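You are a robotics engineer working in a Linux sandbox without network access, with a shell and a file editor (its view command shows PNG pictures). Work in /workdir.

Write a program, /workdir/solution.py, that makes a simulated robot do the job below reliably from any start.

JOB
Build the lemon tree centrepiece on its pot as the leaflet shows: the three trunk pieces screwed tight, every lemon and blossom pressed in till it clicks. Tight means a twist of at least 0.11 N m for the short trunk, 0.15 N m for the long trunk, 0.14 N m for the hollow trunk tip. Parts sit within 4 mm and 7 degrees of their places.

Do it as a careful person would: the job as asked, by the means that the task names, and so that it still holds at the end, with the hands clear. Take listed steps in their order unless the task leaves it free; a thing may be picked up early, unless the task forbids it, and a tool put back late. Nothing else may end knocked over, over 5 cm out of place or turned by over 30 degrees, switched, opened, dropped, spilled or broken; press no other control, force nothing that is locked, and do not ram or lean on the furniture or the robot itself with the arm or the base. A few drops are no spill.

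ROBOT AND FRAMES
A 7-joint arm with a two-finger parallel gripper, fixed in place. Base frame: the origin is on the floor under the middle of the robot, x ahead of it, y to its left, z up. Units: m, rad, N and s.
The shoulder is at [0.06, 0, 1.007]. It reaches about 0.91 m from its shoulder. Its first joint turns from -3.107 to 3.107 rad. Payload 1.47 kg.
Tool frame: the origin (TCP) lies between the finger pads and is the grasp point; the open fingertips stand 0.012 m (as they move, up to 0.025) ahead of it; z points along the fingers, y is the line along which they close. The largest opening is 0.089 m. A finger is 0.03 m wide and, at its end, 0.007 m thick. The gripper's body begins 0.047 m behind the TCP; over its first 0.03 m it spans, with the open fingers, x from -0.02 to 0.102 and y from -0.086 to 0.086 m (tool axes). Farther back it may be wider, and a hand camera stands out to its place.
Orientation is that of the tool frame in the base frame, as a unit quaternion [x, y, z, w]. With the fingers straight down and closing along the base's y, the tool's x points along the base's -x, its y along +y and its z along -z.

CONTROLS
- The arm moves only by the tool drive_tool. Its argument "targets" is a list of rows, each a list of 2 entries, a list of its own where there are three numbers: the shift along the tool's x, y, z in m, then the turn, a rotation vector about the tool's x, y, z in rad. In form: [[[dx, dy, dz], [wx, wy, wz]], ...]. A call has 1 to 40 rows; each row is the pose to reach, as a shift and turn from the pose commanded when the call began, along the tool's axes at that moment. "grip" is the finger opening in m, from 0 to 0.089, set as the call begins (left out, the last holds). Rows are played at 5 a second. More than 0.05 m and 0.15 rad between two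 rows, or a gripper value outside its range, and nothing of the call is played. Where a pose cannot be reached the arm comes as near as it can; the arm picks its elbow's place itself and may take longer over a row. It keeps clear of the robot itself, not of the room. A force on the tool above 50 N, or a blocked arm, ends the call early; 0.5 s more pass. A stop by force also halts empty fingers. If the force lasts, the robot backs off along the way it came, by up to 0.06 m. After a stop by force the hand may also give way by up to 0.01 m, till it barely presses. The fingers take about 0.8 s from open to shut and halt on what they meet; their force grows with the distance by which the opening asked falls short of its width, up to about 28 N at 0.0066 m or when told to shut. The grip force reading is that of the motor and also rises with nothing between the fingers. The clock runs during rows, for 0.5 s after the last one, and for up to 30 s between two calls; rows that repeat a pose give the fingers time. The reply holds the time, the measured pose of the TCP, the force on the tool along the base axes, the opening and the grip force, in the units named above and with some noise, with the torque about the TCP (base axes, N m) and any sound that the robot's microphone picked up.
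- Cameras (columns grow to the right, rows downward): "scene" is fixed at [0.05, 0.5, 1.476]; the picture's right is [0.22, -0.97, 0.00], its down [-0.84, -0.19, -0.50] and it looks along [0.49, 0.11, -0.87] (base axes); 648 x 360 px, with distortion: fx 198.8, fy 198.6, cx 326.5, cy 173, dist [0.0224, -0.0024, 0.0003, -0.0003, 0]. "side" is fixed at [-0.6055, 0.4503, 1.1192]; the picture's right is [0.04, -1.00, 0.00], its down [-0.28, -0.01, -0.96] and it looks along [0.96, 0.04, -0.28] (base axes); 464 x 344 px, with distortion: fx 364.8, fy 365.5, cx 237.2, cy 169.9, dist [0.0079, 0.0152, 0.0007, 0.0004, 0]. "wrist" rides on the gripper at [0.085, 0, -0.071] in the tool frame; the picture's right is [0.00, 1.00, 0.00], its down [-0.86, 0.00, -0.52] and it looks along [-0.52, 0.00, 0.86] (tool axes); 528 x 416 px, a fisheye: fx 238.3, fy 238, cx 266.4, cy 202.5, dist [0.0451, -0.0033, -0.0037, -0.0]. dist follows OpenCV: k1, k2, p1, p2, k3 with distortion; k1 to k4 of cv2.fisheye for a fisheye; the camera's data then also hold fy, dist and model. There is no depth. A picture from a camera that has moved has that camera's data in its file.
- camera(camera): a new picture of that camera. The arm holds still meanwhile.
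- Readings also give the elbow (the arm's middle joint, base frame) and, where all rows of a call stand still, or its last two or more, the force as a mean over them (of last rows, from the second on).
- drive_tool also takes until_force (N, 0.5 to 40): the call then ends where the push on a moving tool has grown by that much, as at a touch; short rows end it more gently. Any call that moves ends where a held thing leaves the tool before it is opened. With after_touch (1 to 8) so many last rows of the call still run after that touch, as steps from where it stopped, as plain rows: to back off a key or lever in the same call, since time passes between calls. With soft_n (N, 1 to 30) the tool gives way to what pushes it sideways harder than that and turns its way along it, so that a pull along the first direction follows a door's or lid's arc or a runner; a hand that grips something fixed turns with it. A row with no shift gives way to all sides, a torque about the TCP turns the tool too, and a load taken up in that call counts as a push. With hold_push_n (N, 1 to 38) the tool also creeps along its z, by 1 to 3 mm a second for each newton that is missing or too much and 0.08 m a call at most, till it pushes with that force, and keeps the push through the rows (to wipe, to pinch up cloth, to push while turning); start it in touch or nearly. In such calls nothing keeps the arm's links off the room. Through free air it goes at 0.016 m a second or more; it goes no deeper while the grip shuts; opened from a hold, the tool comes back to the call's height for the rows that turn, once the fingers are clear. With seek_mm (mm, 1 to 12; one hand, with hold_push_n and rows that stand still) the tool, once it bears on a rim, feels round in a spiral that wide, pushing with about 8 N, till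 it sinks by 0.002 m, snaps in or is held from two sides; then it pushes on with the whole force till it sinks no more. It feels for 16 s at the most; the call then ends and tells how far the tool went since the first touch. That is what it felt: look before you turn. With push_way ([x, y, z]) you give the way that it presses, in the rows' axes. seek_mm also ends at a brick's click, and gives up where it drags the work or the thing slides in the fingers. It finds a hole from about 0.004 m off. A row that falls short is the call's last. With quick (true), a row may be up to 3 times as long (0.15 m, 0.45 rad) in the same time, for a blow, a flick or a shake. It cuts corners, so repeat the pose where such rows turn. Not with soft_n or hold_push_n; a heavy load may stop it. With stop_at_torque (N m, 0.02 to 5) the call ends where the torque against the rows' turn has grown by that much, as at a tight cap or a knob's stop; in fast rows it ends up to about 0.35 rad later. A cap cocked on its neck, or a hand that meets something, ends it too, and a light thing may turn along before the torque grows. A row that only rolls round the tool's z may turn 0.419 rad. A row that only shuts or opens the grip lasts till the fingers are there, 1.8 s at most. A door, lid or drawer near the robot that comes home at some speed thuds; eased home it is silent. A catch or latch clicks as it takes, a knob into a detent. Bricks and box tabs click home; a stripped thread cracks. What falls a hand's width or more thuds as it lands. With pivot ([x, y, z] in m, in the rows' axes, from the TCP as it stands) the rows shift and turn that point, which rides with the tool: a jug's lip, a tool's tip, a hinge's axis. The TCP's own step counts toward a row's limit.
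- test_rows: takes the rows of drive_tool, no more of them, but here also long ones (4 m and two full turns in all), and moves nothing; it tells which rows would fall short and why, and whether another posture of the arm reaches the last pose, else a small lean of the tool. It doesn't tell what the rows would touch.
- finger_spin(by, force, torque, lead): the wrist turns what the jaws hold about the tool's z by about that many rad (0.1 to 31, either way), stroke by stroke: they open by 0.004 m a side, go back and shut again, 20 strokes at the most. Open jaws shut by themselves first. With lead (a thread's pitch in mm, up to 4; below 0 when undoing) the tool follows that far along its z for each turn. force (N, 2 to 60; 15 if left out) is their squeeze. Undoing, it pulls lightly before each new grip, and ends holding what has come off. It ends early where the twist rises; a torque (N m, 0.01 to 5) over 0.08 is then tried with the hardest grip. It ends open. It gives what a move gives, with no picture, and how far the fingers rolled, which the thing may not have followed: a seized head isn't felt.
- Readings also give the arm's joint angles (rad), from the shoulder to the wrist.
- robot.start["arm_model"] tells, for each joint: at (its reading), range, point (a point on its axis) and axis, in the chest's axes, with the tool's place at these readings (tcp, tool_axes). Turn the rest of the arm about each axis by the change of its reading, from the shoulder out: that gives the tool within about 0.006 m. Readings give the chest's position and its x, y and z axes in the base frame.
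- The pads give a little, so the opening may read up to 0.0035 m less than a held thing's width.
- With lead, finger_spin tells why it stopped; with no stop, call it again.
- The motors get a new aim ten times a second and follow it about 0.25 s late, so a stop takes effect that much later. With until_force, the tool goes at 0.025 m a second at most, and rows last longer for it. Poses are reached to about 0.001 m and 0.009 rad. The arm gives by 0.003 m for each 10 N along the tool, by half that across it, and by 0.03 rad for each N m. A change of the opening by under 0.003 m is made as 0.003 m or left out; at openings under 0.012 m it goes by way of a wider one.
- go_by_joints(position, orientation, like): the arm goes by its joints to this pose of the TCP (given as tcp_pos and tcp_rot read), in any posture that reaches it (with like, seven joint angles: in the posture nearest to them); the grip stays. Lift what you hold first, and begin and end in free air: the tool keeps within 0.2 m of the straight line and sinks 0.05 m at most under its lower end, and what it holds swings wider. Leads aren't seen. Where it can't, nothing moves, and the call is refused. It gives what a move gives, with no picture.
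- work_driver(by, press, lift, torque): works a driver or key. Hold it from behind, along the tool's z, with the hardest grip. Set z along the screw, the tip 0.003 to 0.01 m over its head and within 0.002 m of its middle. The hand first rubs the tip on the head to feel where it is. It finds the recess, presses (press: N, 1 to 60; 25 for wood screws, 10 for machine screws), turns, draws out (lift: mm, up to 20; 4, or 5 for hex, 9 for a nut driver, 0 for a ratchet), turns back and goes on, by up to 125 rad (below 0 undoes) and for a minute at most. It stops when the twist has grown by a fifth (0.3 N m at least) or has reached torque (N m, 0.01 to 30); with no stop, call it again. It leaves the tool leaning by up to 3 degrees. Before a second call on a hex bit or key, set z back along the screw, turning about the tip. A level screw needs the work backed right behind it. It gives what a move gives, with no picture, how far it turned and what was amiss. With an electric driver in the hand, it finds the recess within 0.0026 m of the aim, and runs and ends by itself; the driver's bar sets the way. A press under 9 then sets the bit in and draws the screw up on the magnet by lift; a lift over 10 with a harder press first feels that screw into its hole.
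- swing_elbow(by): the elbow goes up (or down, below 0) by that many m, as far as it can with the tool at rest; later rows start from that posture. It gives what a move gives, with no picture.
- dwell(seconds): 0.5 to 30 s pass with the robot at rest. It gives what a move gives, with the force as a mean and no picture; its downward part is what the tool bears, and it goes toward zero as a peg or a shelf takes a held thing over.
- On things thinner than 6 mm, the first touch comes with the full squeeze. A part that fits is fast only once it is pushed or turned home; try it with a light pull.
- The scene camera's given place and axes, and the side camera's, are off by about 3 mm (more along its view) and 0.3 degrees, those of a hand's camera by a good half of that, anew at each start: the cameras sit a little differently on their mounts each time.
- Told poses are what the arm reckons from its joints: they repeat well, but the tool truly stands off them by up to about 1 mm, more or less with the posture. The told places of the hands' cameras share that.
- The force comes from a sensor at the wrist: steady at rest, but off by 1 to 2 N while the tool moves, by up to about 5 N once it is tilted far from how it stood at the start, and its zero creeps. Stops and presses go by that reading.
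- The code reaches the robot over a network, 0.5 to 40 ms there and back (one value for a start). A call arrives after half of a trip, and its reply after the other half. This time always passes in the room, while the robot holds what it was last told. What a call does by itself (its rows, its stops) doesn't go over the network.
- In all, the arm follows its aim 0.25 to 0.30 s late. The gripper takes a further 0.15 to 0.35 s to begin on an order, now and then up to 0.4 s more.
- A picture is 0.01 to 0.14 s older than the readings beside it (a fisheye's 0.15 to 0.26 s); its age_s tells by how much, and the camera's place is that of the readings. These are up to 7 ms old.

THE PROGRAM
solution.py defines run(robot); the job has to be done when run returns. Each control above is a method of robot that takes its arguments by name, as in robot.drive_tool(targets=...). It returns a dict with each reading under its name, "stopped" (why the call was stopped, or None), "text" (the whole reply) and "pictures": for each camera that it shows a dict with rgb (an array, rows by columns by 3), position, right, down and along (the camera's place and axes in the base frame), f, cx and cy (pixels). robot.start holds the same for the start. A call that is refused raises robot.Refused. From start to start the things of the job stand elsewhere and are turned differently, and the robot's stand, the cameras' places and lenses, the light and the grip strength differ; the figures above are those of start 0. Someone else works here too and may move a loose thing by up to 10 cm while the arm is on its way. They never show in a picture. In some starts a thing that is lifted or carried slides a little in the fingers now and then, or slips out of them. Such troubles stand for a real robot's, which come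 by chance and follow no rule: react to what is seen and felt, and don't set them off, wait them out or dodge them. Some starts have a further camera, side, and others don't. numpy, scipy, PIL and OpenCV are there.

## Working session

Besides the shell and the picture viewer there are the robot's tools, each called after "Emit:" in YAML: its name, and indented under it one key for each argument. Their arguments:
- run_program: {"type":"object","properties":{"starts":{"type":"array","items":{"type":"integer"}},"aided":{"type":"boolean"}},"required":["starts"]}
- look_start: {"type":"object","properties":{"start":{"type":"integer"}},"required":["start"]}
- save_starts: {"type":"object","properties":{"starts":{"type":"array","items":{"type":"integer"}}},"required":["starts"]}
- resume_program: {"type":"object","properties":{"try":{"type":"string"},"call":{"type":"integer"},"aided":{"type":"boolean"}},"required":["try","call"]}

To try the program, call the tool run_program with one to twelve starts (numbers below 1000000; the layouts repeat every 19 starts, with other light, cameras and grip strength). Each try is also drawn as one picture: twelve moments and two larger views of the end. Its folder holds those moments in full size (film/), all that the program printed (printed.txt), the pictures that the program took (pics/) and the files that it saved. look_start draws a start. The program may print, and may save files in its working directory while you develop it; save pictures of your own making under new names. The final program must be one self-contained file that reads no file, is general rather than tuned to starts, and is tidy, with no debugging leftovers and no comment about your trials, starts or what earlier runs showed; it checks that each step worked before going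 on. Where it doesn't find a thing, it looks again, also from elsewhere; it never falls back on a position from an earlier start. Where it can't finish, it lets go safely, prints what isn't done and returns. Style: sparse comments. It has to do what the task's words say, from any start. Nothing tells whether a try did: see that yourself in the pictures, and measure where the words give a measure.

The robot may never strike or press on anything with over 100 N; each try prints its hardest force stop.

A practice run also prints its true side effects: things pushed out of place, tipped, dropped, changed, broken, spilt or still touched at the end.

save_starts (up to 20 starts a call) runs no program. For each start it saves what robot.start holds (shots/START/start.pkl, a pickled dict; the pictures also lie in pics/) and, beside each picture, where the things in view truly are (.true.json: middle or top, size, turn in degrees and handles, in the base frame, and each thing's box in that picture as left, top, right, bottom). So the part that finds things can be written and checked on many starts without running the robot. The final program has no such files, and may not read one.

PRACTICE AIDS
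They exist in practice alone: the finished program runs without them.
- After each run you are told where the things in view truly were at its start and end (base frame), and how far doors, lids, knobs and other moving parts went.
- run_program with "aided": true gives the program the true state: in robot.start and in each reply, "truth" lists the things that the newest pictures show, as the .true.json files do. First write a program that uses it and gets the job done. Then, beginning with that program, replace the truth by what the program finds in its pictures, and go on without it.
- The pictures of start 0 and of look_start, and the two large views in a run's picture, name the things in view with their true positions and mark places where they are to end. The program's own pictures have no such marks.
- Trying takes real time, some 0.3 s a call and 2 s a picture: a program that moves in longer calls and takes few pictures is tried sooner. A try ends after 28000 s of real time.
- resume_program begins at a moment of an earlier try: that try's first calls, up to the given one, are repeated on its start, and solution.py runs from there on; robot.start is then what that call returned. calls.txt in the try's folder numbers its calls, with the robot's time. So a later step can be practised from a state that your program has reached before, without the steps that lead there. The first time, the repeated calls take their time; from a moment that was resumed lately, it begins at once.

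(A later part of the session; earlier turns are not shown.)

```bash
cd /workdir && cat > sh.sh <<'E'
#!/bin/bash
# sh.sh run from to [all]
awk -v a=$2 -v b=$3 '{n=substr($1,2)+0} n>=a && n<=b' runs/$1/log.txt | if [ -z "$4" ]; then grep -v '   >\|found'; else cat; fi | sed -E 's/ +/ /g; s/\[ /[/g; s/ \]/]/g' | cut -c1-${W:-175}
E
chmod +x sh.sh; ./sh.sh 024_start52 542 600;echo; ./sh.sh 024_start52 929 985; echo; ./sh.sh 024_start55 1349 1410; echo;  ./sh.sh 024_start53 1641 1700
```

```text
#542 plan lemon [0.439 0.5245 0.7464] score 1.37 tilt -0.00 entry 0.013
#542 detours ()
#548 measure lemon [-0.5 -0.1 0.7] [0. 0. 0.] 0.78 [0.4385 0.5244 0.7471] | true-me [-0.5 0.6 -1.1] tilt 0/0.0
#548 measure lemon [-0.5 -0.1 0.7] [0. 0. 0.] 0.78 [0.4385 0.5244 0.7471] | true-me [-0.5 0.6 -1.1] tilt 0/0.0
#553 measure lemon [-0.3 0.6 -0.7] [0. 0. 0.] 0.74 [0.4382 0.5251 0.7464] | true-me [-0.2 -0.1 -0.4] tilt 0/0.0
#553 measure lemon [-0.4 0. -0.7] [0. 0. 0.] 0.76 [0.4386 0.5245 0.7457] | true-me [-0.6 0.5 0.3] tilt 0/0.0
#557 measure lemon [0.1 0. -0.3] [0. 0. 0.] 0.59 [0.4387 0.5246 0.7454] | true-me [-0.7 0.4 0.6] tilt 0/0.0
#557 measure lemon [-0.3 0. -1.] [0. 0. 0.] 0.70 [0.4387 0.5245 0.7454] | true-me [-0.7 0.5 0.6] tilt 0/0.0
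#562 held True [0. 0.2 -0.1] [1.3 -0.3 -0.1] 0.49 | true-me [-1.7 0.8 0.2] tilt 1/0.1
#562 held False [-0.9 0.3 0.4] [0.6 -20. 0.1] 0.52 | true-me [-1.8 0.8 0.6] tilt 1/1.1
#568 held False [0. 0.1 -0.1] [0.2 -0.5 0.] 0.51 | true-me [-0.5 1.5 1.] tilt 3/0.0
#568 held True [1. 0. -1.1] [-1.1 8.4 -0.1] 0.61 | true-me [-0.6 0.9 -0.] tilt 3/0.5
#568 measure large wreath [0.9 -0.8 -0.4] [-0. 0. 5.8] 0.74 [0.5148 0.2089 0.8419] | true-me [-0.8 1.1 0.1] tilt 0/0.1
#573 held True [0. 0.1 0.] [0.2 0.1 -0.1] 0.59 | true-me [-0.8 0.7 -0.4] tilt 3/0.3
#573 held False [0.4 0.1 0.] [-0.3 9.3 -0.1] 0.59 | true-me [-0.8 0.7 -0.4] tilt 3/0.8
#573 measure large wreath [-0.1 -0.1 -0.] [0. -0.1 -0.4] 0.74 [0.5147 0.2088 0.8418] | true-me [-0.7 1.2 0.2] tilt 0/0.1
#580 peck 0 [-0.3 0.2 -0.1] [0.72 0.56 2.75]
#585 peck 1 [0.9 -0. 0.2] [-0.03 0.11 1.78]
#592 peck 2 [0.6 0.7 -0.] [-0.81 -0.39 2.84]
#596 peck 3 [0.3 0.5 -0.1] [-0.18 0.05 1.95]

#929 plan lemon [0.3158 0.3796 0.7409] score 1.12 tilt -0.00 entry 0.013
#929 detours ()
#936 measure lemon [-0.3 -0.1 -0.9] [0. 0. 0.] 0.82 [0.3155 0.3795 0.74] | true-me [-0.5 0.5 0.] tilt 0/0.0
#936 measure lemon [-0.3 -0.1 -0.9] [0. 0. 0.] 0.82 [0.3155 0.3795 0.74] | true-me [-0.5 0.5 0.] tilt 0/0.0
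#941 measure lemon [-0.9 -0.1 -0.4] [0. 0. 0.] 0.67 [0.3146 0.3794 0.7396] | true-me [0.4 0.6 0.4] tilt 0/0.0
#941 measure lemon [-0.2 -0. 0.3] [0. 0. 0.] 0.75 [0.3156 0.3796 0.7412] | true-me [-0.6 0.4 -1.2] tilt 0/0.0
#946 measure lemon [-0.2 -0.4 -0.9] [0. 0. 0.] 0.58 [0.3154 0.3791 0.7403] | true-me [-0.4 0.9 -0.3] tilt 0/0.0
#946 measure lemon [-0.3 -0.3 -0.2] [0. 0. 0.] 0.66 [0.3156 0.3793 0.7407] | true-me [-0.6 0.7 -0.7] tilt 0/0.0
#954 held True [0.2 0.6 0.3] [4.6 -3.4 0.] 0.45 | true-me [-0.4 0.4 -1.] tilt 0/0.3
#954 held False [0.1 0.7 0.8] [3. 3.2 0.1] 0.45 | true-me [-0.2 0.6 -0.5] tilt 0/0.2
#959 held True [0.1 0.2 0.1] [1.2 -2. -0.] 0.44 | true-me [0.1 1.5 -0.5] tilt 5/0.3
#959 held False [0.1 -0. 1.] [-0.9 13.7 0.1] 0.37 | true-me [-0.4 2. 0.4] tilt 5/0.7
#959 measure large wreath [0.9 -0. -0.] [-0.1 0.1 -0.6] 0.82 [0.5154 0.209 0.8416] | true-me [-1.3 1. 0.4] tilt 0/0.1
#964 held True [0.1 0.1 0.1] [-0.1 -1.4 -0.] 0.41 | true-me [0.4 1.7 -0.4] tilt 5/0.1
#964 held False [-0.1 0. 0.6] [-1. 2.3 -0.] 0.45 | true-me [0.2 1.9 0.] tilt 5/0.3
#964 measure large wreath [0.2 -0.1 -0.3] [-0.1 0.1 1.2] 0.79 [0.5156 0.2089 0.8414] | true-me [-1.5 1.1 0.6] tilt 0/0.1
#971 peck 0 [-0.5 0.5 0.4] [-1.05 -0.64 4.06]
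#978 peck 1 [0.4 -0.2 0.7] [-0.35 -0.16 2.58]

#1349 measure small wreath [0.8 -0.6 0.7] [-0. 0. -47.4] 0.52 [0.3715 -0.3567 0.9307] | true-me [-0.5 -0.3 1.3] tilt 0/0.1
#1349 measure trunk tip [-0.8 0.7 1.9] [0. -0. -0.] 0.55 [0.3709 -0.3562 0.9619] | true-me [0.1 0.2 0.1] tilt 0/0.0
#1349 plan lemon [0.7295 -0.0434 0.7389] score 1.47 tilt -0.00 entry 0.013
#1349 detours ()
#1355 measure lemon [-1.7 -0.5 -0.7] [0. 0. 0.] 0.80 [0.7278 -0.0439 0.7382] | true-me [0.2 -0.1 1.8] tilt 0/0.0
#1355 measure lemon [-1.7 -0.5 -0.7] [0. 0. 0.] 0.80 [0.7278 -0.0439 0.7382] | true-me [0.2 -0.1 1.8] tilt 0/0.0
#1360 measure lemon [-0.6 -0. 0.1] [0. 0. 0.] 0.76 [0.7272 -0.0439 0.7383] | true-me [0.8 -0.1 1.7] tilt 0/0.0
#1360 measure lemon [-1.7 -0.5 0.4] [0. 0. 0.] 0.79 [0.7278 -0.0439 0.7393] | true-me [0.2 -0.1 0.7] tilt 0/0.0
#1366 measure lemon [-0.7 -0.5 0.7] [0. 0. 0.] 0.60 [0.7271 -0.0444 0.7399] | true-me [0.9 0.4 0.1] tilt 0/0.0
#1366 measure lemon [-1.6 -0.8 1.4] [0. 0. 0.] 0.72 [0.7279 -0.0442 0.7403] | true-me [0.1 0.2 -0.3] tilt 0/0.0
#1373 held True [-0.1 0.1 0.] [0.9 0.6 0.2] 0.44 | true-me [-0.5 0.3 0.] tilt 0/0.1
#1373 held False [-1.2 0.2 1.2] [1.1 -9.7 0.5] 0.45 | true-me [0.3 0.4 1.2] tilt 0/0.6
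#1378 held True [0. 0.2 0.1] [0.9 -0.6 0.3] 0.49 | true-me [-0.4 -0.2 0.8] tilt 3/0.1
#1378 held False [-0.8 0.3 0.8] [1. -12.3 0.1] 0.47 | true-me [0. -0.1 1.5] tilt 3/0.8
#1378 measure small wreath [-0.4 -0.4 -0.3] [-0. -0. -11.] 0.83 [0.3703 -0.3564 0.9304] | true-me [0.7 -0.6 1.6] tilt 0/0.1
#1383 held True [0. 0. 0.1] [-0.2 -0.6 0.2] 0.41 | true-me [0.1 0.1 0.1] tilt 3/0.1
#1383 held False [-0.8 0.2 1.4] [0.6 -1.6 0.3] 0.42 | true-me [0.9 0.1 1.4] tilt 3/0.2
#1383 measure small wreath [-0.4 -0. -0.4] [-0. 0. 0.8] 0.72 [0.3699 -0.3564 0.9301] | true-me [1.1 -0.6 1.9] tilt 0/0.1
#1387 peck 0 [0.2 -0.2 1.] [0.05 0.18 2.36]
#1394 peck 1 [-0.1 1. 1.] [-0.64 0.35 3.4]
#1401 peck 2 [-0.5 -0.4 1.] [-0.63 0.02 3.62]
#1408 peck 3 [-0. 0.4 0.9] [-0.02 0.07 2.27]

#1641 plan leafy lemon [0.2261 0.6901 0.7407] score 1.48 tilt -0.00 entry 0.013
#1641 detours ()
#1647 measure leafy lemon [0.8 -0.3 -1.6] [0. 0. 0.] 0.29 [0.2269 0.6898 0.7391] 
#1647 measure leafy lemon [0.8 -0.3 -1.6] [0. 0. 0.] 0.29 [0.2269 0.6898 0.7391] 
#1651 measure leafy lemon [0.4 0.3 0.] [0. 0. 0.] 0.42 [0.2273 0.6901 0.7391] 
#1651 measure leafy lemon [1.2 -0.1 -1.5] [0. 0. 0.] 0.34 [0.2273 0.6899 0.7391] 
#1656 measure leafy lemon [0.3 0.1 0.3] [0. 0. 0.] 0.55 [0.2276 0.69 0.7395] 
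#1656 measure leafy lemon [1.4 -0.2 -1.3] [0. 0. 0.] 0.44 [0.2275 0.6899 0.7394] 
#1664 held True [-0.2 0.1 -0.1] [1.1 2.4 -0.2] 0.33 
#1664 held False [-0.8 0.1 0.8] [0.7 5.9 -0.] 0.33 
#1668 held True [0.1 0.2 0.1] [1.2 -2.3 -0.3] 0.39 
#1668 held False [-0.4 0.2 0.1] [0.6 -19.6 -0.3] 0.39 
#1668 measure trunk tip [-1.4 1.9 -0.] [-0.1 -0.1 0.] 0.52 [0.4969 0.2999 0.9612] | true-me [1.1 0.1 0.8] tilt 0/0.0
#1672 held True [0.1 -0. 0.1] [-0.1 -1.9 0.] 0.38 
#1672 held False [0.4 -0. -0.] [-0.1 -0.2 -0.] 0.37 
#1672 measure trunk tip [-0.2 0.1 -0.3] [0. 0. 0.] 0.55 [0.4967 0.2999 0.9609] | true-me [1.3 0.1 1.1] tilt 0/0.0
#1679 peck 0 [0. 0.1 -0.2] [-0.08 -0.1 2.77]
#1686 peck 1 [0.3 -0.4 -0.1] [-0.4 -0.4 2.85]
#1693 peck 2 [0.1 -0.6 -0.] [-0.19 -0.18 2.94]
#1697 peck 3 [-0.9 -0. 0.1] [0.01 -0.02 1.93]
```

```bash
cd /workdir && wc -l src/*.py && cat src/a_core.py src/b_view.py
```

```text
  150 src/a_core.py
  104 src/b_view.py
  240 src/c_kit.py
  208 src/d_chart.py
  105 src/e_hand.py
  138 src/f_room.py
  185 src/g_build.py
  125 src/h_plan.py
  340 src/i_build.py
 1595 total
"""Builds the lemon tree centrepiece, guided by the wrist camera and the force sensor."""
from copy import copy
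from dataclasses import dataclass, field
from itertools import combinations, product

import cv2
import numpy as np
from scipy import ndimage
from scipy.optimize import least_squares
from scipy.spatial.distance import cdist
from scipy.spatial.transform import Rotation, Slerp

UP = np.array([0.0, 0.0, 1.0])


class Trouble(Exception):
    """A step did not work."""


class Refusal(Trouble):
    """The robot would not make a move."""


# ---------------------------------------------------------------- geometry

def rot(vector):
    return cv2.Rodrigues(np.asarray(vector, float))[0]


def rotvec(matrix):
    return Rotation.from_matrix(matrix).as_rotvec()


def unit(v):
    return v / (np.linalg.norm(v, axis=-1, keepdims=True) + 1e-12)


def wrap(angle, period=2 * np.pi):
    return (angle + period / 2) % period - period / 2


def level(angle):
    """The horizontal unit vector, or vectors, with this bearing."""
    angle = np.asarray(angle, float)
    return np.stack([np.cos(angle), np.sin(angle), 0 * angle], -1)


def bearing(v):
    return np.arctan2(v[..., 1], v[..., 0])


def apart(a, b):
    return np.sqrt((a[..., 0] - b[..., 0]) ** 2 + (a[..., 1] - b[..., 1]) ** 2)


def between(a, b):
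    return np.arccos(np.clip(a @ b, -1, 1))


def swing(a, b):
    """The smallest rotation that takes direction a to direction b."""
    return rot(unit(np.cross(a, b)) * between(a, b))


def ramp(x, low, high):
    return np.clip((x - low) / (high - low), 0, 1)


# ---------------------------------------------------------------- the robot's shape

SHOULDER = np.array([0.06, 0.0, 1.007])
JOINT_AXES = np.array([[0, 0, 1.0], [0, 1, 0]] * 3 + [[0, 0, 1]])
JOINT_POINTS = SHOULDER + [[0, 0, 0], [0, 0, 0], [0, 0, 0.293], [0.0525, 0, 0.293],
                           [-0.025, 0, 0.6355], [-0.025, 0, 0.6355], [-0.101, 0, 0.7325]]
UPRIGHT_TCP = SHOULDER + [-0.101, 0, 0.8825]
JOINT_LOW = np.array([-3.0, -0.58, -3.0, 0.62, -3.0, -1.55, -2.97])
JOINT_HIGH = np.array([3.0, 1.95, 3.0, 3.1, 3.0, 3.0, 2.97])
LENS = np.array([0.085, 0.0, -0.071])
SIGHT = np.array([-0.516, 0.0, 0.857])
WIDEST = 0.089
PICK_GAP = 0.016
RELEASE_GAP = 0.006


def heading(p):
    return bearing(p - SHOULDER)


def orientation(yaw, tilt=0.0):
    """Fingers down with the camera on the side 'yaw'; a positive tilt raises the camera."""
    return rot([0, 0, yaw]) @ np.diag([1.0, -1.0, -1.0]) @ rot([0, tilt, 0])


def forward(q):
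    turn, shift, points, axes = np.eye(3), np.zeros(3), [], []
    for axis, point, angle in zip(JOINT_AXES, JOINT_POINTS, q):
        points.append(turn @ point + shift)
        axes.append(turn @ axis)
        step = rot(axis * angle)
        shift = turn @ (point - step @ point) + shift
        turn = turn @ step
    return turn @ UPRIGHT_TCP + shift, turn * [-1, -1, 1], np.array(points), np.array(axes)


def posture(p, R, near=None):
    """Joint angles that reach a pose with the elbow up, or near the given ones; None if there are none."""
    if np.linalg.norm(p - 0.247 * R[:, 2] - SHOULDER) > 0.725:
        return None
    h = heading(p - 0.247 * R[:, 2])
    q = np.array([h, 0.3, 0, 1.7, 0, 1.1, wrap(h - np.arctan2(R[0, 1], -R[1, 1]))]) if near is None else near
    for _ in range(30):
        tcp, turn, points, axes = forward(q)
        error = np.r_[p - tcp, 0.3 * rotvec(R @ turn.T)]
        if np.linalg.norm(error) < 1e-4:
            q[[4, 6]] = wrap(q[[4, 6]])
            return q if np.all((q > JOINT_LOW) & (q < JOINT_HIGH)) else None
        J = np.vstack([np.cross(axes, tcp - points).T, 0.3 * axes.T])
        J[:, 2] = 0
        step = J.T @ np.linalg.solve(J @ J.T + 1e-5 * np.eye(6), error)
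        q = q + step * min(1.0, 0.5 / np.abs(step).max())
        q[3] = max(q[3], 0.5)
    return None


def fingertip(width):
    """How far the fingertips stand ahead of the TCP: they swing on links as they close."""
    return np.sqrt(0.055 ** 2 - (width / 2 - 0.009) ** 2) - 0.030


def finger_boxes(width):
    """The finger on the side of +y, as boxes (x, y and z ranges) in the tool frame."""
    w, tip = width / 2, fingertip(width)
    knuckle = np.arcsin((w - 0.009) / 0.055) + 0.42
    return [((-0.015, 0.015), (w, w + 0.008), (tip - 0.008, tip)),
            ((-0.015, 0.015), (w, w + 0.014), (tip - 0.024, tip - 0.008)),
            ((-0.015, 0.015), (w, w + 0.021), (tip - 0.038, tip - 0.024)),
            ((-0.0175, 0.0175), (w + 0.002, w + 0.021), (-0.075, tip - 0.038)),
            ((-0.01, 0.01), (w + 0.002, w + 0.033), (-0.075, tip - 0.044)),
            ((-0.009, 0.009), (0.03, 0.035 + 0.056 * np.sin(knuckle)), (-0.091, 0.056 * np.cos(knuckle) - 0.085))]


PALM = ((-0.02, 0.022), (-0.056, 0.056), (-0.077, -0.047))
CAMERA_BOX = ((0.02, 0.102), (-0.05, 0.05), (-0.11, -0.047))
WRIST_BOX = ((-0.04, 0.04), (-0.055, 0.055), (-0.25, -0.077))


def box_surface(box, step):
    ticks = [np.linspace(a, b, int(np.ceil((b - a) / step)) + 1) for a, b in box]
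    points = np.stack(np.meshgrid(*ticks, indexing="ij"), -1).reshape(-1, 3)
    return points[np.isclose(points[..., None], np.array(box)).any((1, 2))]


# ---------------------------------------------------------------- pictures

TABLE_TINT = np.array([1.0, 0.83, 0.57])


def table_colour(views, tint, tolerances):
    """The colour of the table top in these pictures, or None where little of it shows."""
    pixels = np.concatenate([v.rgb[::3, ::3][v.usable[::3, ::3]] for v in views]) + 1
    pixels = pixels[(pixels[:, 0] > 80) & (pixels[:, 0] < 250)]
    hue = np.log(pixels[:, 1:] / pixels[:, :1])
    for spread in tolerances:
        alike = pixels[(np.abs(hue - np.log(tint[1:])) < [spread, 2 * spread]).all(1)]
        if len(alike) < 400:
            return None
        tint = np.median(alike / alike[:, :1], 0)
    return tint * np.median(alike[:, 0])


class View:
    """A wrist picture with its geometry and its maps of the kit's colours."""

    def __init__(self, picture, tcp, tool, width, mount, tint):
        self.rgb = picture["rgb"].astype(np.float32)
        self.focal = np.array([picture["f"], picture["fy"]])
        self.centre = np.array([picture["cx"], picture["cy"]])
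        self.dist = np.r_[np.asarray(picture["dist"])[::-1], 1.0]
        self.tcp, self.tool = tcp, tool
        self.remount(mount)
        rows, cols = np.indices(self.rgb.shape[:2])
        self.usable = np.hypot(cols - self.centre[0], rows - self.centre[1]) < 1.14 * self.focal[0]
        self.round_fingers = self.usable = self.free_of([tcp + box_surface(PALM, 0.02) @ tool.T])
        self.usable = self.free_of([tcp + box_surface(box, 0.02) * [1, side, 1] @ tool.T
                                    for box in finger_boxes(width) for side in (-1, 1)])
        self.classify(tint)

    def remount(self, mount):
        """mount: the camera's place and its rotation vector in the tool frame."""
        self.eye, self.axes = self.tcp + self.tool @ mount[:3], self.tool @ rot(mount[3:])
        return self

    def project(self, points):
        p = (points - self.eye) @ self.axes
        off_axis = np.hypot(p[..., 0], p[..., 1]) + 1e-12
        angle = np.minimum(np.arctan2(off_axis, p[..., 2]), 1.6)
        scale = angle * np.polyval(self.dist, angle ** 2) / off_axis
        return self.centre + self.focal * p[..., :2] * scale[..., None]

    def ray(self, pixels):
        p = (pixels - self.centre) / self.focal
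        radius = np.linalg.norm(p, axis=-1, keepdims=True)
        angle = radius
        for _ in range(5):
            angle = radius / np.polyval(self.dist, angle ** 2)
        return np.concatenate([np.sin(angle) * unit(p), np.cos(angle)], -1) @ self.axes.T

    def on_plane(self, pixels, z):
        ray = self.ray(pixels)
        return self.eye + ray * (z - self.eye[2]) / np.minimum(ray[..., 2:], -1e-3)

    def free_of(self, bodies):
        """The usable pixels that none of these convex bodies covers."""
        mask = self.usable.astype(np.uint8)
        for points in bodies:
            cv2.fillConvexPoly(mask, cv2.convexHull(self.project(points).round().astype(np.int32)), 0)
        return cv2.erode(mask, np.ones((3, 3), np.uint8)) > 0

    def limited_to(self, usable):
        view = copy(self)
        view.usable, view.maps = usable, dict(self.maps, usable=usable * np.uint8(255))
        return view

    def past(self, parts):
        """This view without what these parts cover."""
        return self.limited_to(self.free_of([p.base + s @ p.turn.T for p in parts for s in p.kind.skins]))

    def classify(self, tint):
        rgb = cv2.GaussianBlur(self.rgb, (0, 0), 0.6)
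        table = table_colour([self], tint, [0.04])
        self.light = 170.0 if table is None else table[0]
        n = rgb / (tint * self.light).astype(np.float32) + 0.02
        bright = n[..., :2].mean(-1)
        green, blue = np.log(n[..., 1] / n[..., 0]), np.log(n[..., 2] / n[..., 1])
        # Where the red channel is at its limit, yellow and beige look greener than they are.
        green -= ramp(rgb[..., 0], 235, 253) * np.clip(green, 0, 0.2)
        maps = {
            "yellow": ramp(-blue, 0.35, 0.7) * ramp(-green, -0.24, -0.14) * ramp(bright, 0.22, 0.34),
            "green": ramp(green, 0.17, 0.29) * ramp(-blue, -0.42, -0.28) * ramp(-bright, -1.2, -0.95),
            "white": ramp(blue, 0.1, 0.22) * ramp(bright, 0.55, 0.8) * ramp(green, -0.02, 0.04),
            "steel": ramp(blue, 0.06, 0.16) * ramp(green, -0.03, 0.03) * ramp(bright, 0.2, 0.3),
            "brown": ramp(-green, 0.025, 0.085) * ramp(-bright, -0.85, -0.65) * ramp(blue, -0.5, -0.3),
            "orange": ramp(-blue, 0.15, 0.35) * ramp(-green, -0.1, -0.03) * ramp(bright, 0.2, 0.3),
            "dark": ramp(-bright, -0.15, -0.08),
            "table": ramp(-abs(green), -0.08, -0.05) * ramp(-abs(blue), -0.22, -0.13) * ramp(bright, 0.4, 0.55)}
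        self.maps = {name: (255 * share).astype(np.uint8) for name, share in dict(maps, usable=self.usable).items()}

    def sample(self, image, pixels):
        """Values of a map, given by name or as an array, at these pixels."""
        if isinstance(image, str):
            return self.sample(self.maps[image], pixels) / np.float32(255)
        grid = pixels.reshape(-1, pixels.shape[-2] if pixels.ndim > 2 else 1, 2).astype(np.float32)
        values = cv2.remap(image, grid, None, cv2.INTER_LINEAR)
        return values.reshape(pixels.shape[:-1] + image.shape[2:])
```

```bash
cd /workdir && cat src/c_kit.py src/d_chart.py
```

```text
# ---------------------------------------------------------------- the kit

TABLE = 0.74
TRAY = 0.018
STEM = 0.012
DECK = 0.016
HUB = 0.03
STUD = 0.046
SOCKET = 0.013
THREAD = 0.005
PITCH = 0.00125


@dataclass(eq=False)
class Shape:
    """A convex solid of revolution, or a flat disc, of one colour. cover: a shape that may hide it."""
    colour: str
    profile: list
    offset: tuple = (0.0, 0.0, 0.0)
    cover: "Shape" = None

    def __post_init__(self):
        ring = level(np.linspace(0, 2 * np.pi, 48, endpoint=False))
        self.points = np.concatenate([r * ring + h * UP for r, h in self.profile]) + self.offset


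def skin(profile, step=0.004):
    """Points all over a solid of revolution."""
    profile = np.array([(0, profile[0][1])] + profile + [(0, profile[-1][1])])
    arc = np.r_[0, np.cumsum(np.linalg.norm(np.diff(profile, axis=0), axis=1))]
    marks = np.r_[np.arange(0, arc[-1], step), arc[1], arc[-2]]
    return np.concatenate([r * level(np.linspace(0, 2 * np.pi, int(7 * r / step) + 1, endpoint=False)) + h * UP
                           for r, h in zip(*(np.interp(marks, arc, c) for c in profile.T))])


@dataclass(eq=False)
class Kind:
    """shapes: what shows in a picture; solids: the profiles of what takes up room;
    rests: the height of its foot and the slope of its axis, for each way that it may lie."""
    name: str
    shapes: list
    solids: list
    width: float = 0.0
    grip_height: float = 0.0
    grip_depth: float = 0.0
    period: float = 0.0
    rests: tuple = ()

    def __post_init__(self):
        self.body = max(self.shapes, key=lambda shape: np.ptp(shape.points, axis=0).prod())
        self.middle = self.body.points[:, 2].mean()
        self.skins = [skin(profile) for profile in self.solids]
        self.points = np.concatenate(self.skins)
        self.radius, self.height = self.points[:, 0].max(), self.points[:, 2].max()


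@dataclass(eq=False)
class Part:
    kind: Kind
    base: np.ndarray
    turn: np.ndarray = field(default_factory=lambda: np.eye(3))
    match: float = 0.0
    fast: bool = False

    @property
    def axis(self):
        return self.turn[:, 2]

    @property
    def upright(self):
        return self.axis[2] > 0.95

    @property
    def points(self):
        return self.base + self.kind.points @ self.turn.T

    @property
    def middle(self):
        return self.at(self.kind.middle)

    def at(self, height):
        return self.base + height * self.axis

    def end_for_end(self):
        return Part(self.kind, 2 * self.middle - self.base, self.turn @ rot([0, np.pi, 0]), self.match)

    def carried(self, p, R):
        """This part, given in a frame, as it stands when that frame has the pose p, R."""
        return Part(self.kind, p + R @ self.base, R @ self.turn, self.match)

    def seen_from(self, p, R):
        return self.carried(-R.T @ p, R.T)


def rod(radius, low, high):
    return [(radius, low), (radius, high)]


def sockets(radius, count, first=0.0):
    return [radius * level(first + 2 * np.pi * i / count) + DECK * UP for i in range(count)]


def trunk(name, radius, length, grip_height, grip_depth, stud=True):
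    body, rest = rod(radius, 0, length), rod(0.004, length, length + STUD)
    top = Shape("steel", rest) if stud else Shape("dark", [(0.0045, length)])
    slope = (0.004 - radius) / STUD
    rests = [(radius, 0)] + [(radius - slope * length, slope)] * (stud and length < STUD)
    return Kind(name, [Shape("brown", body), top], [body] + [rest] * stud, 2 * radius, grip_height, grip_depth,
                rests=rests)


def wreath(name, radius, yellow, white):
    hub = rod(0.0155, DECK, HUB)
    shapes = [Shape("yellow", [(0.0093, 0)], s) for s in yellow] + [Shape("white", [(0.0072, 0)], s) for s in white]
    return Kind(name, shapes + [Shape("brown", hub)], [rod(radius, 0, DECK), hub], 0.031, 0.025, 0.006,
                2 * np.pi / len(yellow))


def lemon(name, leaves, grip_depth):
    slope = np.linspace(-1.4, 1.4, 21)
    body, stem = list(zip(0.0235 * np.cos(slope) ** 0.94, 0.044 + 0.029 * np.sin(slope))), rod(0.00425, 0, 0.016)
    return Kind(name, [Shape("yellow", body), Shape("green", stem)], [body, stem] + leaves, 0.047, 0.044, grip_depth,
                rests=[(0.0235, 0)])


LOWER_SOCKETS, BLOSSOM_SOCKETS, UPPER_SOCKETS = sockets(0.063, 4), sockets(0.07, 4, np.pi / 4), sockets(0.0445, 3)
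POT = Kind("pot", [Shape("green", [(0.0616, 0.0687)])], [rod(0.071, 0, 0.071), rod(0.004, 0.07, 0.086)])
SHORT_TRUNK = trunk("short trunk", 0.014, 0.032, 0.022, 0.01)
LONG_TRUNK = trunk("long trunk", 0.0125, 0.06, 0.051, 0.011)
TRUNK_TIP = trunk("trunk tip", 0.011, 0.046, 0.032, 0.013, stud=False)
LARGE_WREATH = wreath("large wreath", 0.088, LOWER_SOCKETS, BLOSSOM_SOCKETS)
SMALL_WREATH = wreath("small wreath", 0.06, UPPER_SOCKETS, [])
LEMON = lemon("lemon", [], 0.018)
LEAFY_LEMON = lemon("leafy lemon", [rod(0.024, 0.07, 0.095)], 0.012)
PETALS = [(0.014, 0.049)]
BLOSSOM = Kind("blossom", [Shape("green", rod(0.0026, 0, STEM), cover=Shape("green", [(0.0065, STEM)] + PETALS)),
                           Shape("green", rod(0.006, STEM, 0.036), cover=Shape("white", [(0.008, 0.033)] + PETALS)),
                           Shape("orange", rod(0.0036, 0.045, 0.051))],
               [rod(0.007, 0, 0.04), [(0.009, 0.04), (0.017, 0.047), (0.017, 0.052)]], 0.031, 0.046, 0.01,
               rests=[(0.003, 0.25)])
TRUNKS, WREATHS, LEMONS = (SHORT_TRUNK, LONG_TRUNK, TRUNK_TIP), (LARGE_WREATH, SMALL_WREATH), (LEMON, LEAFY_LEMON)


def resting(axis):
    """The turn of a part that lies with this axis: its y stays level."""
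    return rot(bearing(axis) * UP) @ rot([0, between(axis, UP), 0])


def outline(view, shape, base, turn):
    """Points on a shape's outline in a view, in the part's frame, with their outward normals in the picture."""
    pixels = view.project(base + shape.points @ turn.T)
    hull = cv2.convexHull(pixels.astype(np.float32), returnPoints=False)[:, 0]
    hull = np.r_[hull, hull[0]]
    edges = np.diff(pixels[hull], axis=0)
    arc = np.r_[0, np.cumsum(np.linalg.norm(edges, axis=1))]
    marks = np.linspace(0, arc[-1], int(np.clip(arc[-1] / 2.5, 8, 120)), endpoint=False)
    points = np.stack([np.interp(marks, arc, c) for c in shape.points[hull].T], -1)
    return points, unit(edges[np.searchsorted(arc, marks, "right") - 1] @ [[0, -1], [1, 0]])


def find_edges(view, colour, pixels, normals, reach):
    """How far along each normal the colour ends, and how clearly."""
    steps = np.arange(-reach - 2, reach + 2.1, 0.5)
    line = pixels[:, None] + steps[:, None] * normals[:, None]
    inside, rgb = view.sample(colour, line), view.sample(view.rgb, line)
    ends = inside[:, :-8] * (1 - inside[:, 8:]) * view.sample("usable", line[:, 4:-4])
    contrast = np.linalg.norm(rgb[:, 6:-2] - rgb[:, 2:-6], axis=-1)
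    rows = np.arange(len(pixels))
    best = np.clip((ends * contrast).argmax(1), 1, ends.shape[1] - 2)
    left, middle, right = (contrast[rows, best + i] for i in (-1, 0, 1))
    shift = np.clip(0.5 * (right - left) / np.maximum(2 * middle - left - right, 1e-3), -1, 1)
    return steps[4 + best] + 0.5 * shift, ends[rows, best] * ramp(middle, 4, 15)


def trace(part, view, reach):
    """The part's outline in a view: its points, their normals, the edges found there and their weights."""
    found = []
    for shape in part.kind.shapes:
        points, normals = outline(view, shape, part.base, part.turn)
        pixels = view.project(part.base + points @ part.turn.T)
        gaps, weights = find_edges(view, shape.colour, pixels, normals, reach)
        shown = view.sample("usable", pixels) > 0.5
        if shape.cover:
            hull = cv2.convexHull(view.project(part.base + shape.cover.points @ part.turn.T).astype(np.float32))
            shown &= [cv2.pointPolygonTest(hull, pixel, False) < 0 for pixel in pixels.tolist()]
        found.append([a[shown] for a in (points, normals, pixels + gaps[:, None] * normals, weights)])
    return [np.concatenate(a) for a in zip(*found)]


def fit(guess, views, spread, frame=np.eye(3), reaches=(7, 4, 2.5, 2)):
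    """The pose near a guess that suits the outlines best. spread: the doubt in shift and turn, in frame's axes."""
    spread = np.r_[spread, 0.3] + 1e-9

    def posed(x):
        x = x * spread
        return Part(guess.kind, guess.base + frame @ x[:3], rot(frame @ x[3:6]) @ guess.turn)

    def misses(x):
        part = posed(x)
        return np.concatenate([((v.project(part.base + points @ part.turn.T) - edges) * normals).sum(1)
                               for v, (points, normals, edges, _) in zip(views, traces)]) + x[6] * spread[6]

    x = np.zeros(7)
    for reach in reaches:
        traces = [trace(posed(x), v, reach) for v in views]
        clear = np.concatenate([t[3] for t in traces])
        miss = misses(x)
        J = np.stack([(misses(x + step) - miss) / 0.01 for step in 0.01 * np.eye(7)], 1)
        for scale in reach * np.array([0.6, 0.4, 0.25, 0.25]):
            weights = clear / (1 + (miss / scale) ** 2) ** 2
            step = -np.linalg.solve((J.T * weights) @ J + np.eye(7), J.T @ (weights * miss) + x)
            x, miss = x + step, miss + J @ step
    part = posed(x)
    part.match = (clear * (np.abs(miss) < 1)).sum() / (len(clear) + 5)
    return part


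def is_gone(part, view):
    """Whether the view shows the bare table, or a tray, where the part's body should be."""
    shape = Shape("green", rod(0.06, 0, DECK)) if part.kind in WREATHS else part.kind.body
    middle = shape.points.mean(0)
    pixels = view.project(part.base + (middle + 0.6 * (shape.points - middle)) @ part.turn.T)
    usable, own, table, tray = (view.sample(name, pixels).mean() for name in ("usable", shape.colour, "table", "brown"))
    return usable > 0.8 and own < 0.1 and table + tray > 0.8


def calibrate(pot, views, mount):
    """The camera's mount and the pot's place that together explain the pot's outline in all views."""
    def misses(x):
        seen = [((v.remount(x[:6]).project(x[6:] + points) - edges) * normals).sum(1) * clear
                for v, (points, normals, edges, clear) in zip(views, traces)]
        return np.concatenate(seen + [(x[:6] - mount) / 0.01])

    x = np.r_[mount, pot.base]
    for reach in (10, 6, 3, 2, 2):
        traces = [trace(Part(POT, x[6:]), v.remount(x[:6]), reach) for v in views]
        x = least_squares(misses, x, loss="cauchy", f_scale=reach / 5, x_scale=1e-3).x
    return x[:6], Part(POT, x[6:])


# ---------------------------------------------------------------- finding things

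class Chart:
    """What several views agree on, in level slices over a patch of the table."""

    def __init__(self, views, centre, half_size, step=0.004):
        self.views, self.step, self.layers = views, step, {}
        ticks = np.arange(-half_size, half_size + step / 2, step)
        self.grid = np.stack(np.meshgrid(centre[0] + ticks, centre[1] + ticks, [0.0]), -1)[:, :, 0]

    def layer(self, colour, z):
        """The share of the views that see this colour toward each point at height z."""
        if (colour, z) not in self.layers:
            points, votes, total = self.grid[::4, ::4] + z * UP, 0, 0.1
            for view in self.views:
                coarse = np.dstack([view.project(points), 0.09 / ((points - view.eye) ** 2).sum(-1)])
                fine = cv2.warpAffine(coarse.astype(np.float32), 4 * np.eye(2, 3), self.grid.shape[:2])
                weight = view.sample("usable", fine[..., :2]) * fine[..., 2]
                votes, total = votes + weight * view.sample(colour, fine[..., :2]), total + weight
            self.layers[colour, z] = votes / total
        return self.layers[colour, z]

    def share(self, colour, height, region, turn=0.0):
        """The mean of a slice over a region round each point; region(along, across) or an outer radius or two radii."""
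        ticks = self.step * np.arange(-int(0.25 / self.step), int(0.25 / self.step) + 1)
        x, y = np.meshgrid(ticks, ticks)
        if callable(region):
            kernel = region(x * np.cos(turn) + y * np.sin(turn), y * np.cos(turn) - x * np.sin(turn))
        else:
            inner, outer = region if isinstance(region, tuple) else (0, region)
            kernel = (np.hypot(x, y) >= inner) & (np.hypot(x, y) <= outer)
        used = np.maximum(abs(x), abs(y)) <= np.maximum(abs(x), abs(y))[kernel].max()
        kernel = kernel[np.ix_(used.any(1), used.any(0))]
        return np.clip(cv2.filter2D(self.layer(colour, TABLE + height), -1, kernel / kernel.sum()), 0, 1)

    def peaks(self, score, least, gap, count=12):
        score = score.copy()
        for _ in range(count):
            index = np.unravel_index(score.argmax(), score.shape)
            if score[index] < least:
                return
            yield self.grid[index] + TABLE * UP, score[index]
            score[apart(self.grid, self.grid[index]) < gap] = 0

    def standing(self, kind):
        """How much each point looks like the foot of an upright part of this kind."""
        share = self.share
        if kind is POT:
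            return np.sqrt(share("green", 0.069, 0.055) * share("white", 0.069, (0.063, 0.07)))
        if kind in WREATHS:
            r = kind.radius
            return (share("green", 0.012, (r - 0.014, r - 0.004)) * share("brown", 0.024, 0.012)
                    * (1 - share("green", 0.012, (r + 0.012, r + 0.024))))
        if kind in LEMONS:
            return share("yellow", 0.044, 0.02) * np.sqrt(1 - share("yellow", 0.044, (0.028, 0.04)))
        if kind is BLOSSOM:
            return np.cbrt(share("white", 0.049, (0.005, 0.012)) * share("green", 0.022, 0.004)
                           * share("orange", 0.049, 0.002)) * (1 - share("white", 0.049, (0.021, 0.03))) * (
                               1 - share("green", 0.016, (0.018, 0.03)))
        r, length = kind.solids[0][1]
        body = np.sqrt(share("brown", 0.008, r - 0.002) * share("brown", length - 0.006, r - 0.002))
        return body * (1 - share("brown", length - 0.006, (r + 0.005, r + 0.014))) * (
            1 - share("green", 0.016, (0.022, 0.034)))

    def table_top(self):
        """The corners of the table top."""
        bare = cv2.morphologyEx((self.layer("table", TABLE) > 0.6).astype(np.uint8), cv2.MORPH_OPEN, np.ones((3, 3)))
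        labels, _ = ndimage.label(bare)
        sizes = np.bincount(labels.ravel())
        large = (labels > 0) & (sizes[labels] > 0.15 * sizes[1:].max(initial=0))
        if not large.any():
            raise Trouble("the table was not found")
        return cv2.boxPoints(cv2.minAreaRect(self.grid[large][:, :2].astype(np.float32)))

    def within(self, points):
        """The part of the chart under these points and between them."""
        corners = cv2.convexHull(((points[:, :2] - self.grid[0, 0, :2]) / self.step).round().astype(np.int32))
        return cv2.fillConvexPoly(np.zeros(self.grid.shape[:2], np.uint8), corners, 1) > 0

    def leaflet(self, ahead):
        """The middle of the leaflet's foot, and the way that it leans."""
        def best(turn):
            score = (self.share("white", 0.008, lambda a, b: (abs(a - 0.015) < 0.012) & (abs(b) < 0.21), turn)
                     * self.share("table", 0, lambda a, b: (abs(a + 0.015) < 0.012) & (abs(b) < 0.21), turn))
            foot, value = next(self.peaks(score, 0, 1))
            return value, turn, foot

        _, turn, _ = max(map(best, ahead + np.arange(-1.3, 1.31, 0.1)))
        value, turn, foot = max(map(best, turn + np.arange(-0.06, 0.07, 0.02)))
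        note("leaflet", foot, turn, value)  # DEV
        return foot, turn

    def trays(self, table):
        wood = self.layer("brown", TABLE + TRAY) + 0.5 * self.layer("yellow", TABLE + TRAY) > 0.45
        wood = (wood & table).astype(np.uint8)
        size = int(0.07 / self.step)
        wood = cv2.morphologyEx(wood, cv2.MORPH_OPEN, cv2.getStructuringElement(cv2.MORPH_ELLIPSE, (size, size)))
        wood = cv2.dilate(wood, np.ones((9, 9))) * (self.layer("table", TABLE + TRAY) < 0.7)
        return self.grid[::2, ::2][wood[::2, ::2] > 0] + (TABLE + TRAY) * UP

    def upright(self, kind, area):
        """Upright parts of this kind that the views suggest, with how well their outlines match."""
        score = self.standing(kind) * area
        for foot, value in self.peaks(score, 0.22, 0.035, 3 if kind in WREATHS else 12):
            part = Part(kind, foot)
            if kind in WREATHS:
                part = turned_to_match(part, self.views)
            spread = [0.004, 0.004, 0.003 if kind in LEMONS else 0.001, 0, 0, 0.1 * bool(kind.period)]
            part = fit(part, self.views, spread, reaches=(4, 2.5, 2))
            part.match = np.sqrt(part.match * value)
            yield part

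    def lying(self, kind, height, slope, turn):
        """How much each point looks like the middle of a part that lies with this bearing."""
        score, shapes = 1.0, [kind.body, kind.body.cover] if kind is BLOSSOM else kind.shapes
        for shape in (s for s in shapes if len(s.profile) > 1):
            radii, along = np.array(shape.profile).T
            z = round(height + along.mean() * np.sin(slope), 3)
            along = along - kind.middle

            def within(margin):
                return lambda a, b: ((abs(a - along.mean()) <= np.ptp(along) / 2 + margin)
                                     & (abs(b) <= np.interp(a, along, radii) + margin))

            if shape is kind.body:
                score *= self.share(shape.colour, z, within(0), turn) * (1 - self.share(
                    shape.colour, z, lambda a, b: within(0.014)(a, b) & ~within(0.005)(a, b), turn))
            else:
                score *= 0.4 + 0.6 * np.sqrt(self.share(shape.colour, z, within(0.001), turn))
        return score

    def toppled(self, kind, area):
        """Lying parts of this kind that the views suggest, with how well their outlines match."""
        turns = np.arange(24) * np.pi / 12
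        for floor, (height, slope) in product((0, TRAY), kind.rests):
            scores = np.array([self.lying(kind, floor + height, slope, turn) for turn in turns]) * area
            for middle, _ in self.peaks(scores.max(0), 0.1, 0.025, 8):
                values = scores.reshape(len(turns), -1)[:, apart(self.grid, middle).argmin()]
                for i in values.argmax() - np.array([0, 12]):
                    foot = middle - kind.middle * level(turns[i]) + (floor + height) * UP
                    part = Part(kind, foot, resting(level(turns[i]) * np.cos(slope) + np.sin(slope) * UP))
                    part = fit(part, self.views, [0.004, 0.004, 0.002, 0.1, 0.1, 0.15], reaches=(4, 2.5, 2))
                    yield Part(kind, part.base, resting(part.axis), np.sqrt(part.match * values[i]))


def turned_to_match(part, views):
    """A wreath turned so that its yellow sockets lie where the views show them."""
    angles = np.arange(0, part.kind.period, 0.02)
    spots = [s.offset for s in part.kind.shapes if s.colour == "yellow"]
    points = np.array([part.base + spots @ (part.turn @ rot(a * UP)).T for a in angles])
    votes = sum(v.sample(cv2.blur(v.maps["yellow"] * v.usable / 255, (9, 9)), v.project(points)).sum(1) for v in views)
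    votes = ndimage.gaussian_filter1d(votes, 5, mode="wrap")
    return Part(part.kind, part.base, part.turn @ rot(wrap(angles[votes.argmax()], part.kind.period) * UP))


def leafiness(part, views):
    """How much green stands round a lemon's top, away from its axis, where a stem could be."""
    tuft, stalk = (part.base + skin(rod(radius, 0.074, 0.088)) @ part.turn.T for radius in (0.017, 0.0055))
    shares = []
    for view in views:
        usable = view.limited_to(view.free_of([stalk])).sample("usable", view.project(tuft))
        if usable.mean() > 0.4:
            shares.append((usable * view.sample("green", view.project(tuft))).sum() / usable.sum())
    return np.quantile(shares or [0], 0.6)


def identify(chart, area, wanted):
    """The parts in a chart that best account for the wanted kinds."""
    def ranked(parts, least):
        kept = []
        for part in sorted(parts, key=lambda p: -p.match):
            if part.match > least and all(apart(part.middle, p.middle) > max(1.5 * part.kind.radius, 0.03) for p in kept):
                kept.append(part)
        return kept

    def toppled(kind, taken):
        return list(chart.toppled(kind, np.all([area] + [~chart.within(p.points) for p in taken], axis=0)))

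    def best(kind, count, least, sure):
        parts = ranked(chart.upright(kind, area), least) if count else []
        certain = [p for p in parts if p.match > sure]
        if len(certain) < count and kind.rests:
            parts = ranked(parts + toppled(kind, certain + found), least)
        return parts[:count]

    def best_set(choices):
        sets = [[p for p in parts if p] for parts in product(*(ranked(c, 0.35)[:4] + [None] for c in choices))]
        return max((s for s in sets if all(apart(a.middle, b.middle) > 0.02 for a, b in combinations(s, 2))),
                   key=lambda s: sum(p.match for p in s))

    found = []
    for kind in WREATHS:
        found += best(kind, wanted.count(kind), 0.35, 0.35)
    views = [view.past(found) for view in chart.views]
    for part in best(LEMON, wanted.count(LEMON) + wanted.count(LEAFY_LEMON), 0.42, 0.6):
        # Leaves may be taken for the stem of a lemon that lies.
        for way in [part] if part.upright else [part, part.end_for_end()]:
            if leafiness(way, views) > 0.06:
                part = Part(LEAFY_LEMON, way.base, way.turn, way.match)
        found.append(part)
    found += best(BLOSSOM, wanted.count(BLOSSOM), 0.2, 0.23)
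    kinds = [kind for kind in TRUNKS if kind in wanted]
    choices = [list(chart.upright(kind, area)) for kind in kinds]
    if sum(p.match > 0.57 for p in best_set(choices)) < len(kinds):
        choices = [parts + toppled(kind, found) for parts, kind in zip(choices, kinds)]
    return found + best_set(choices)
```

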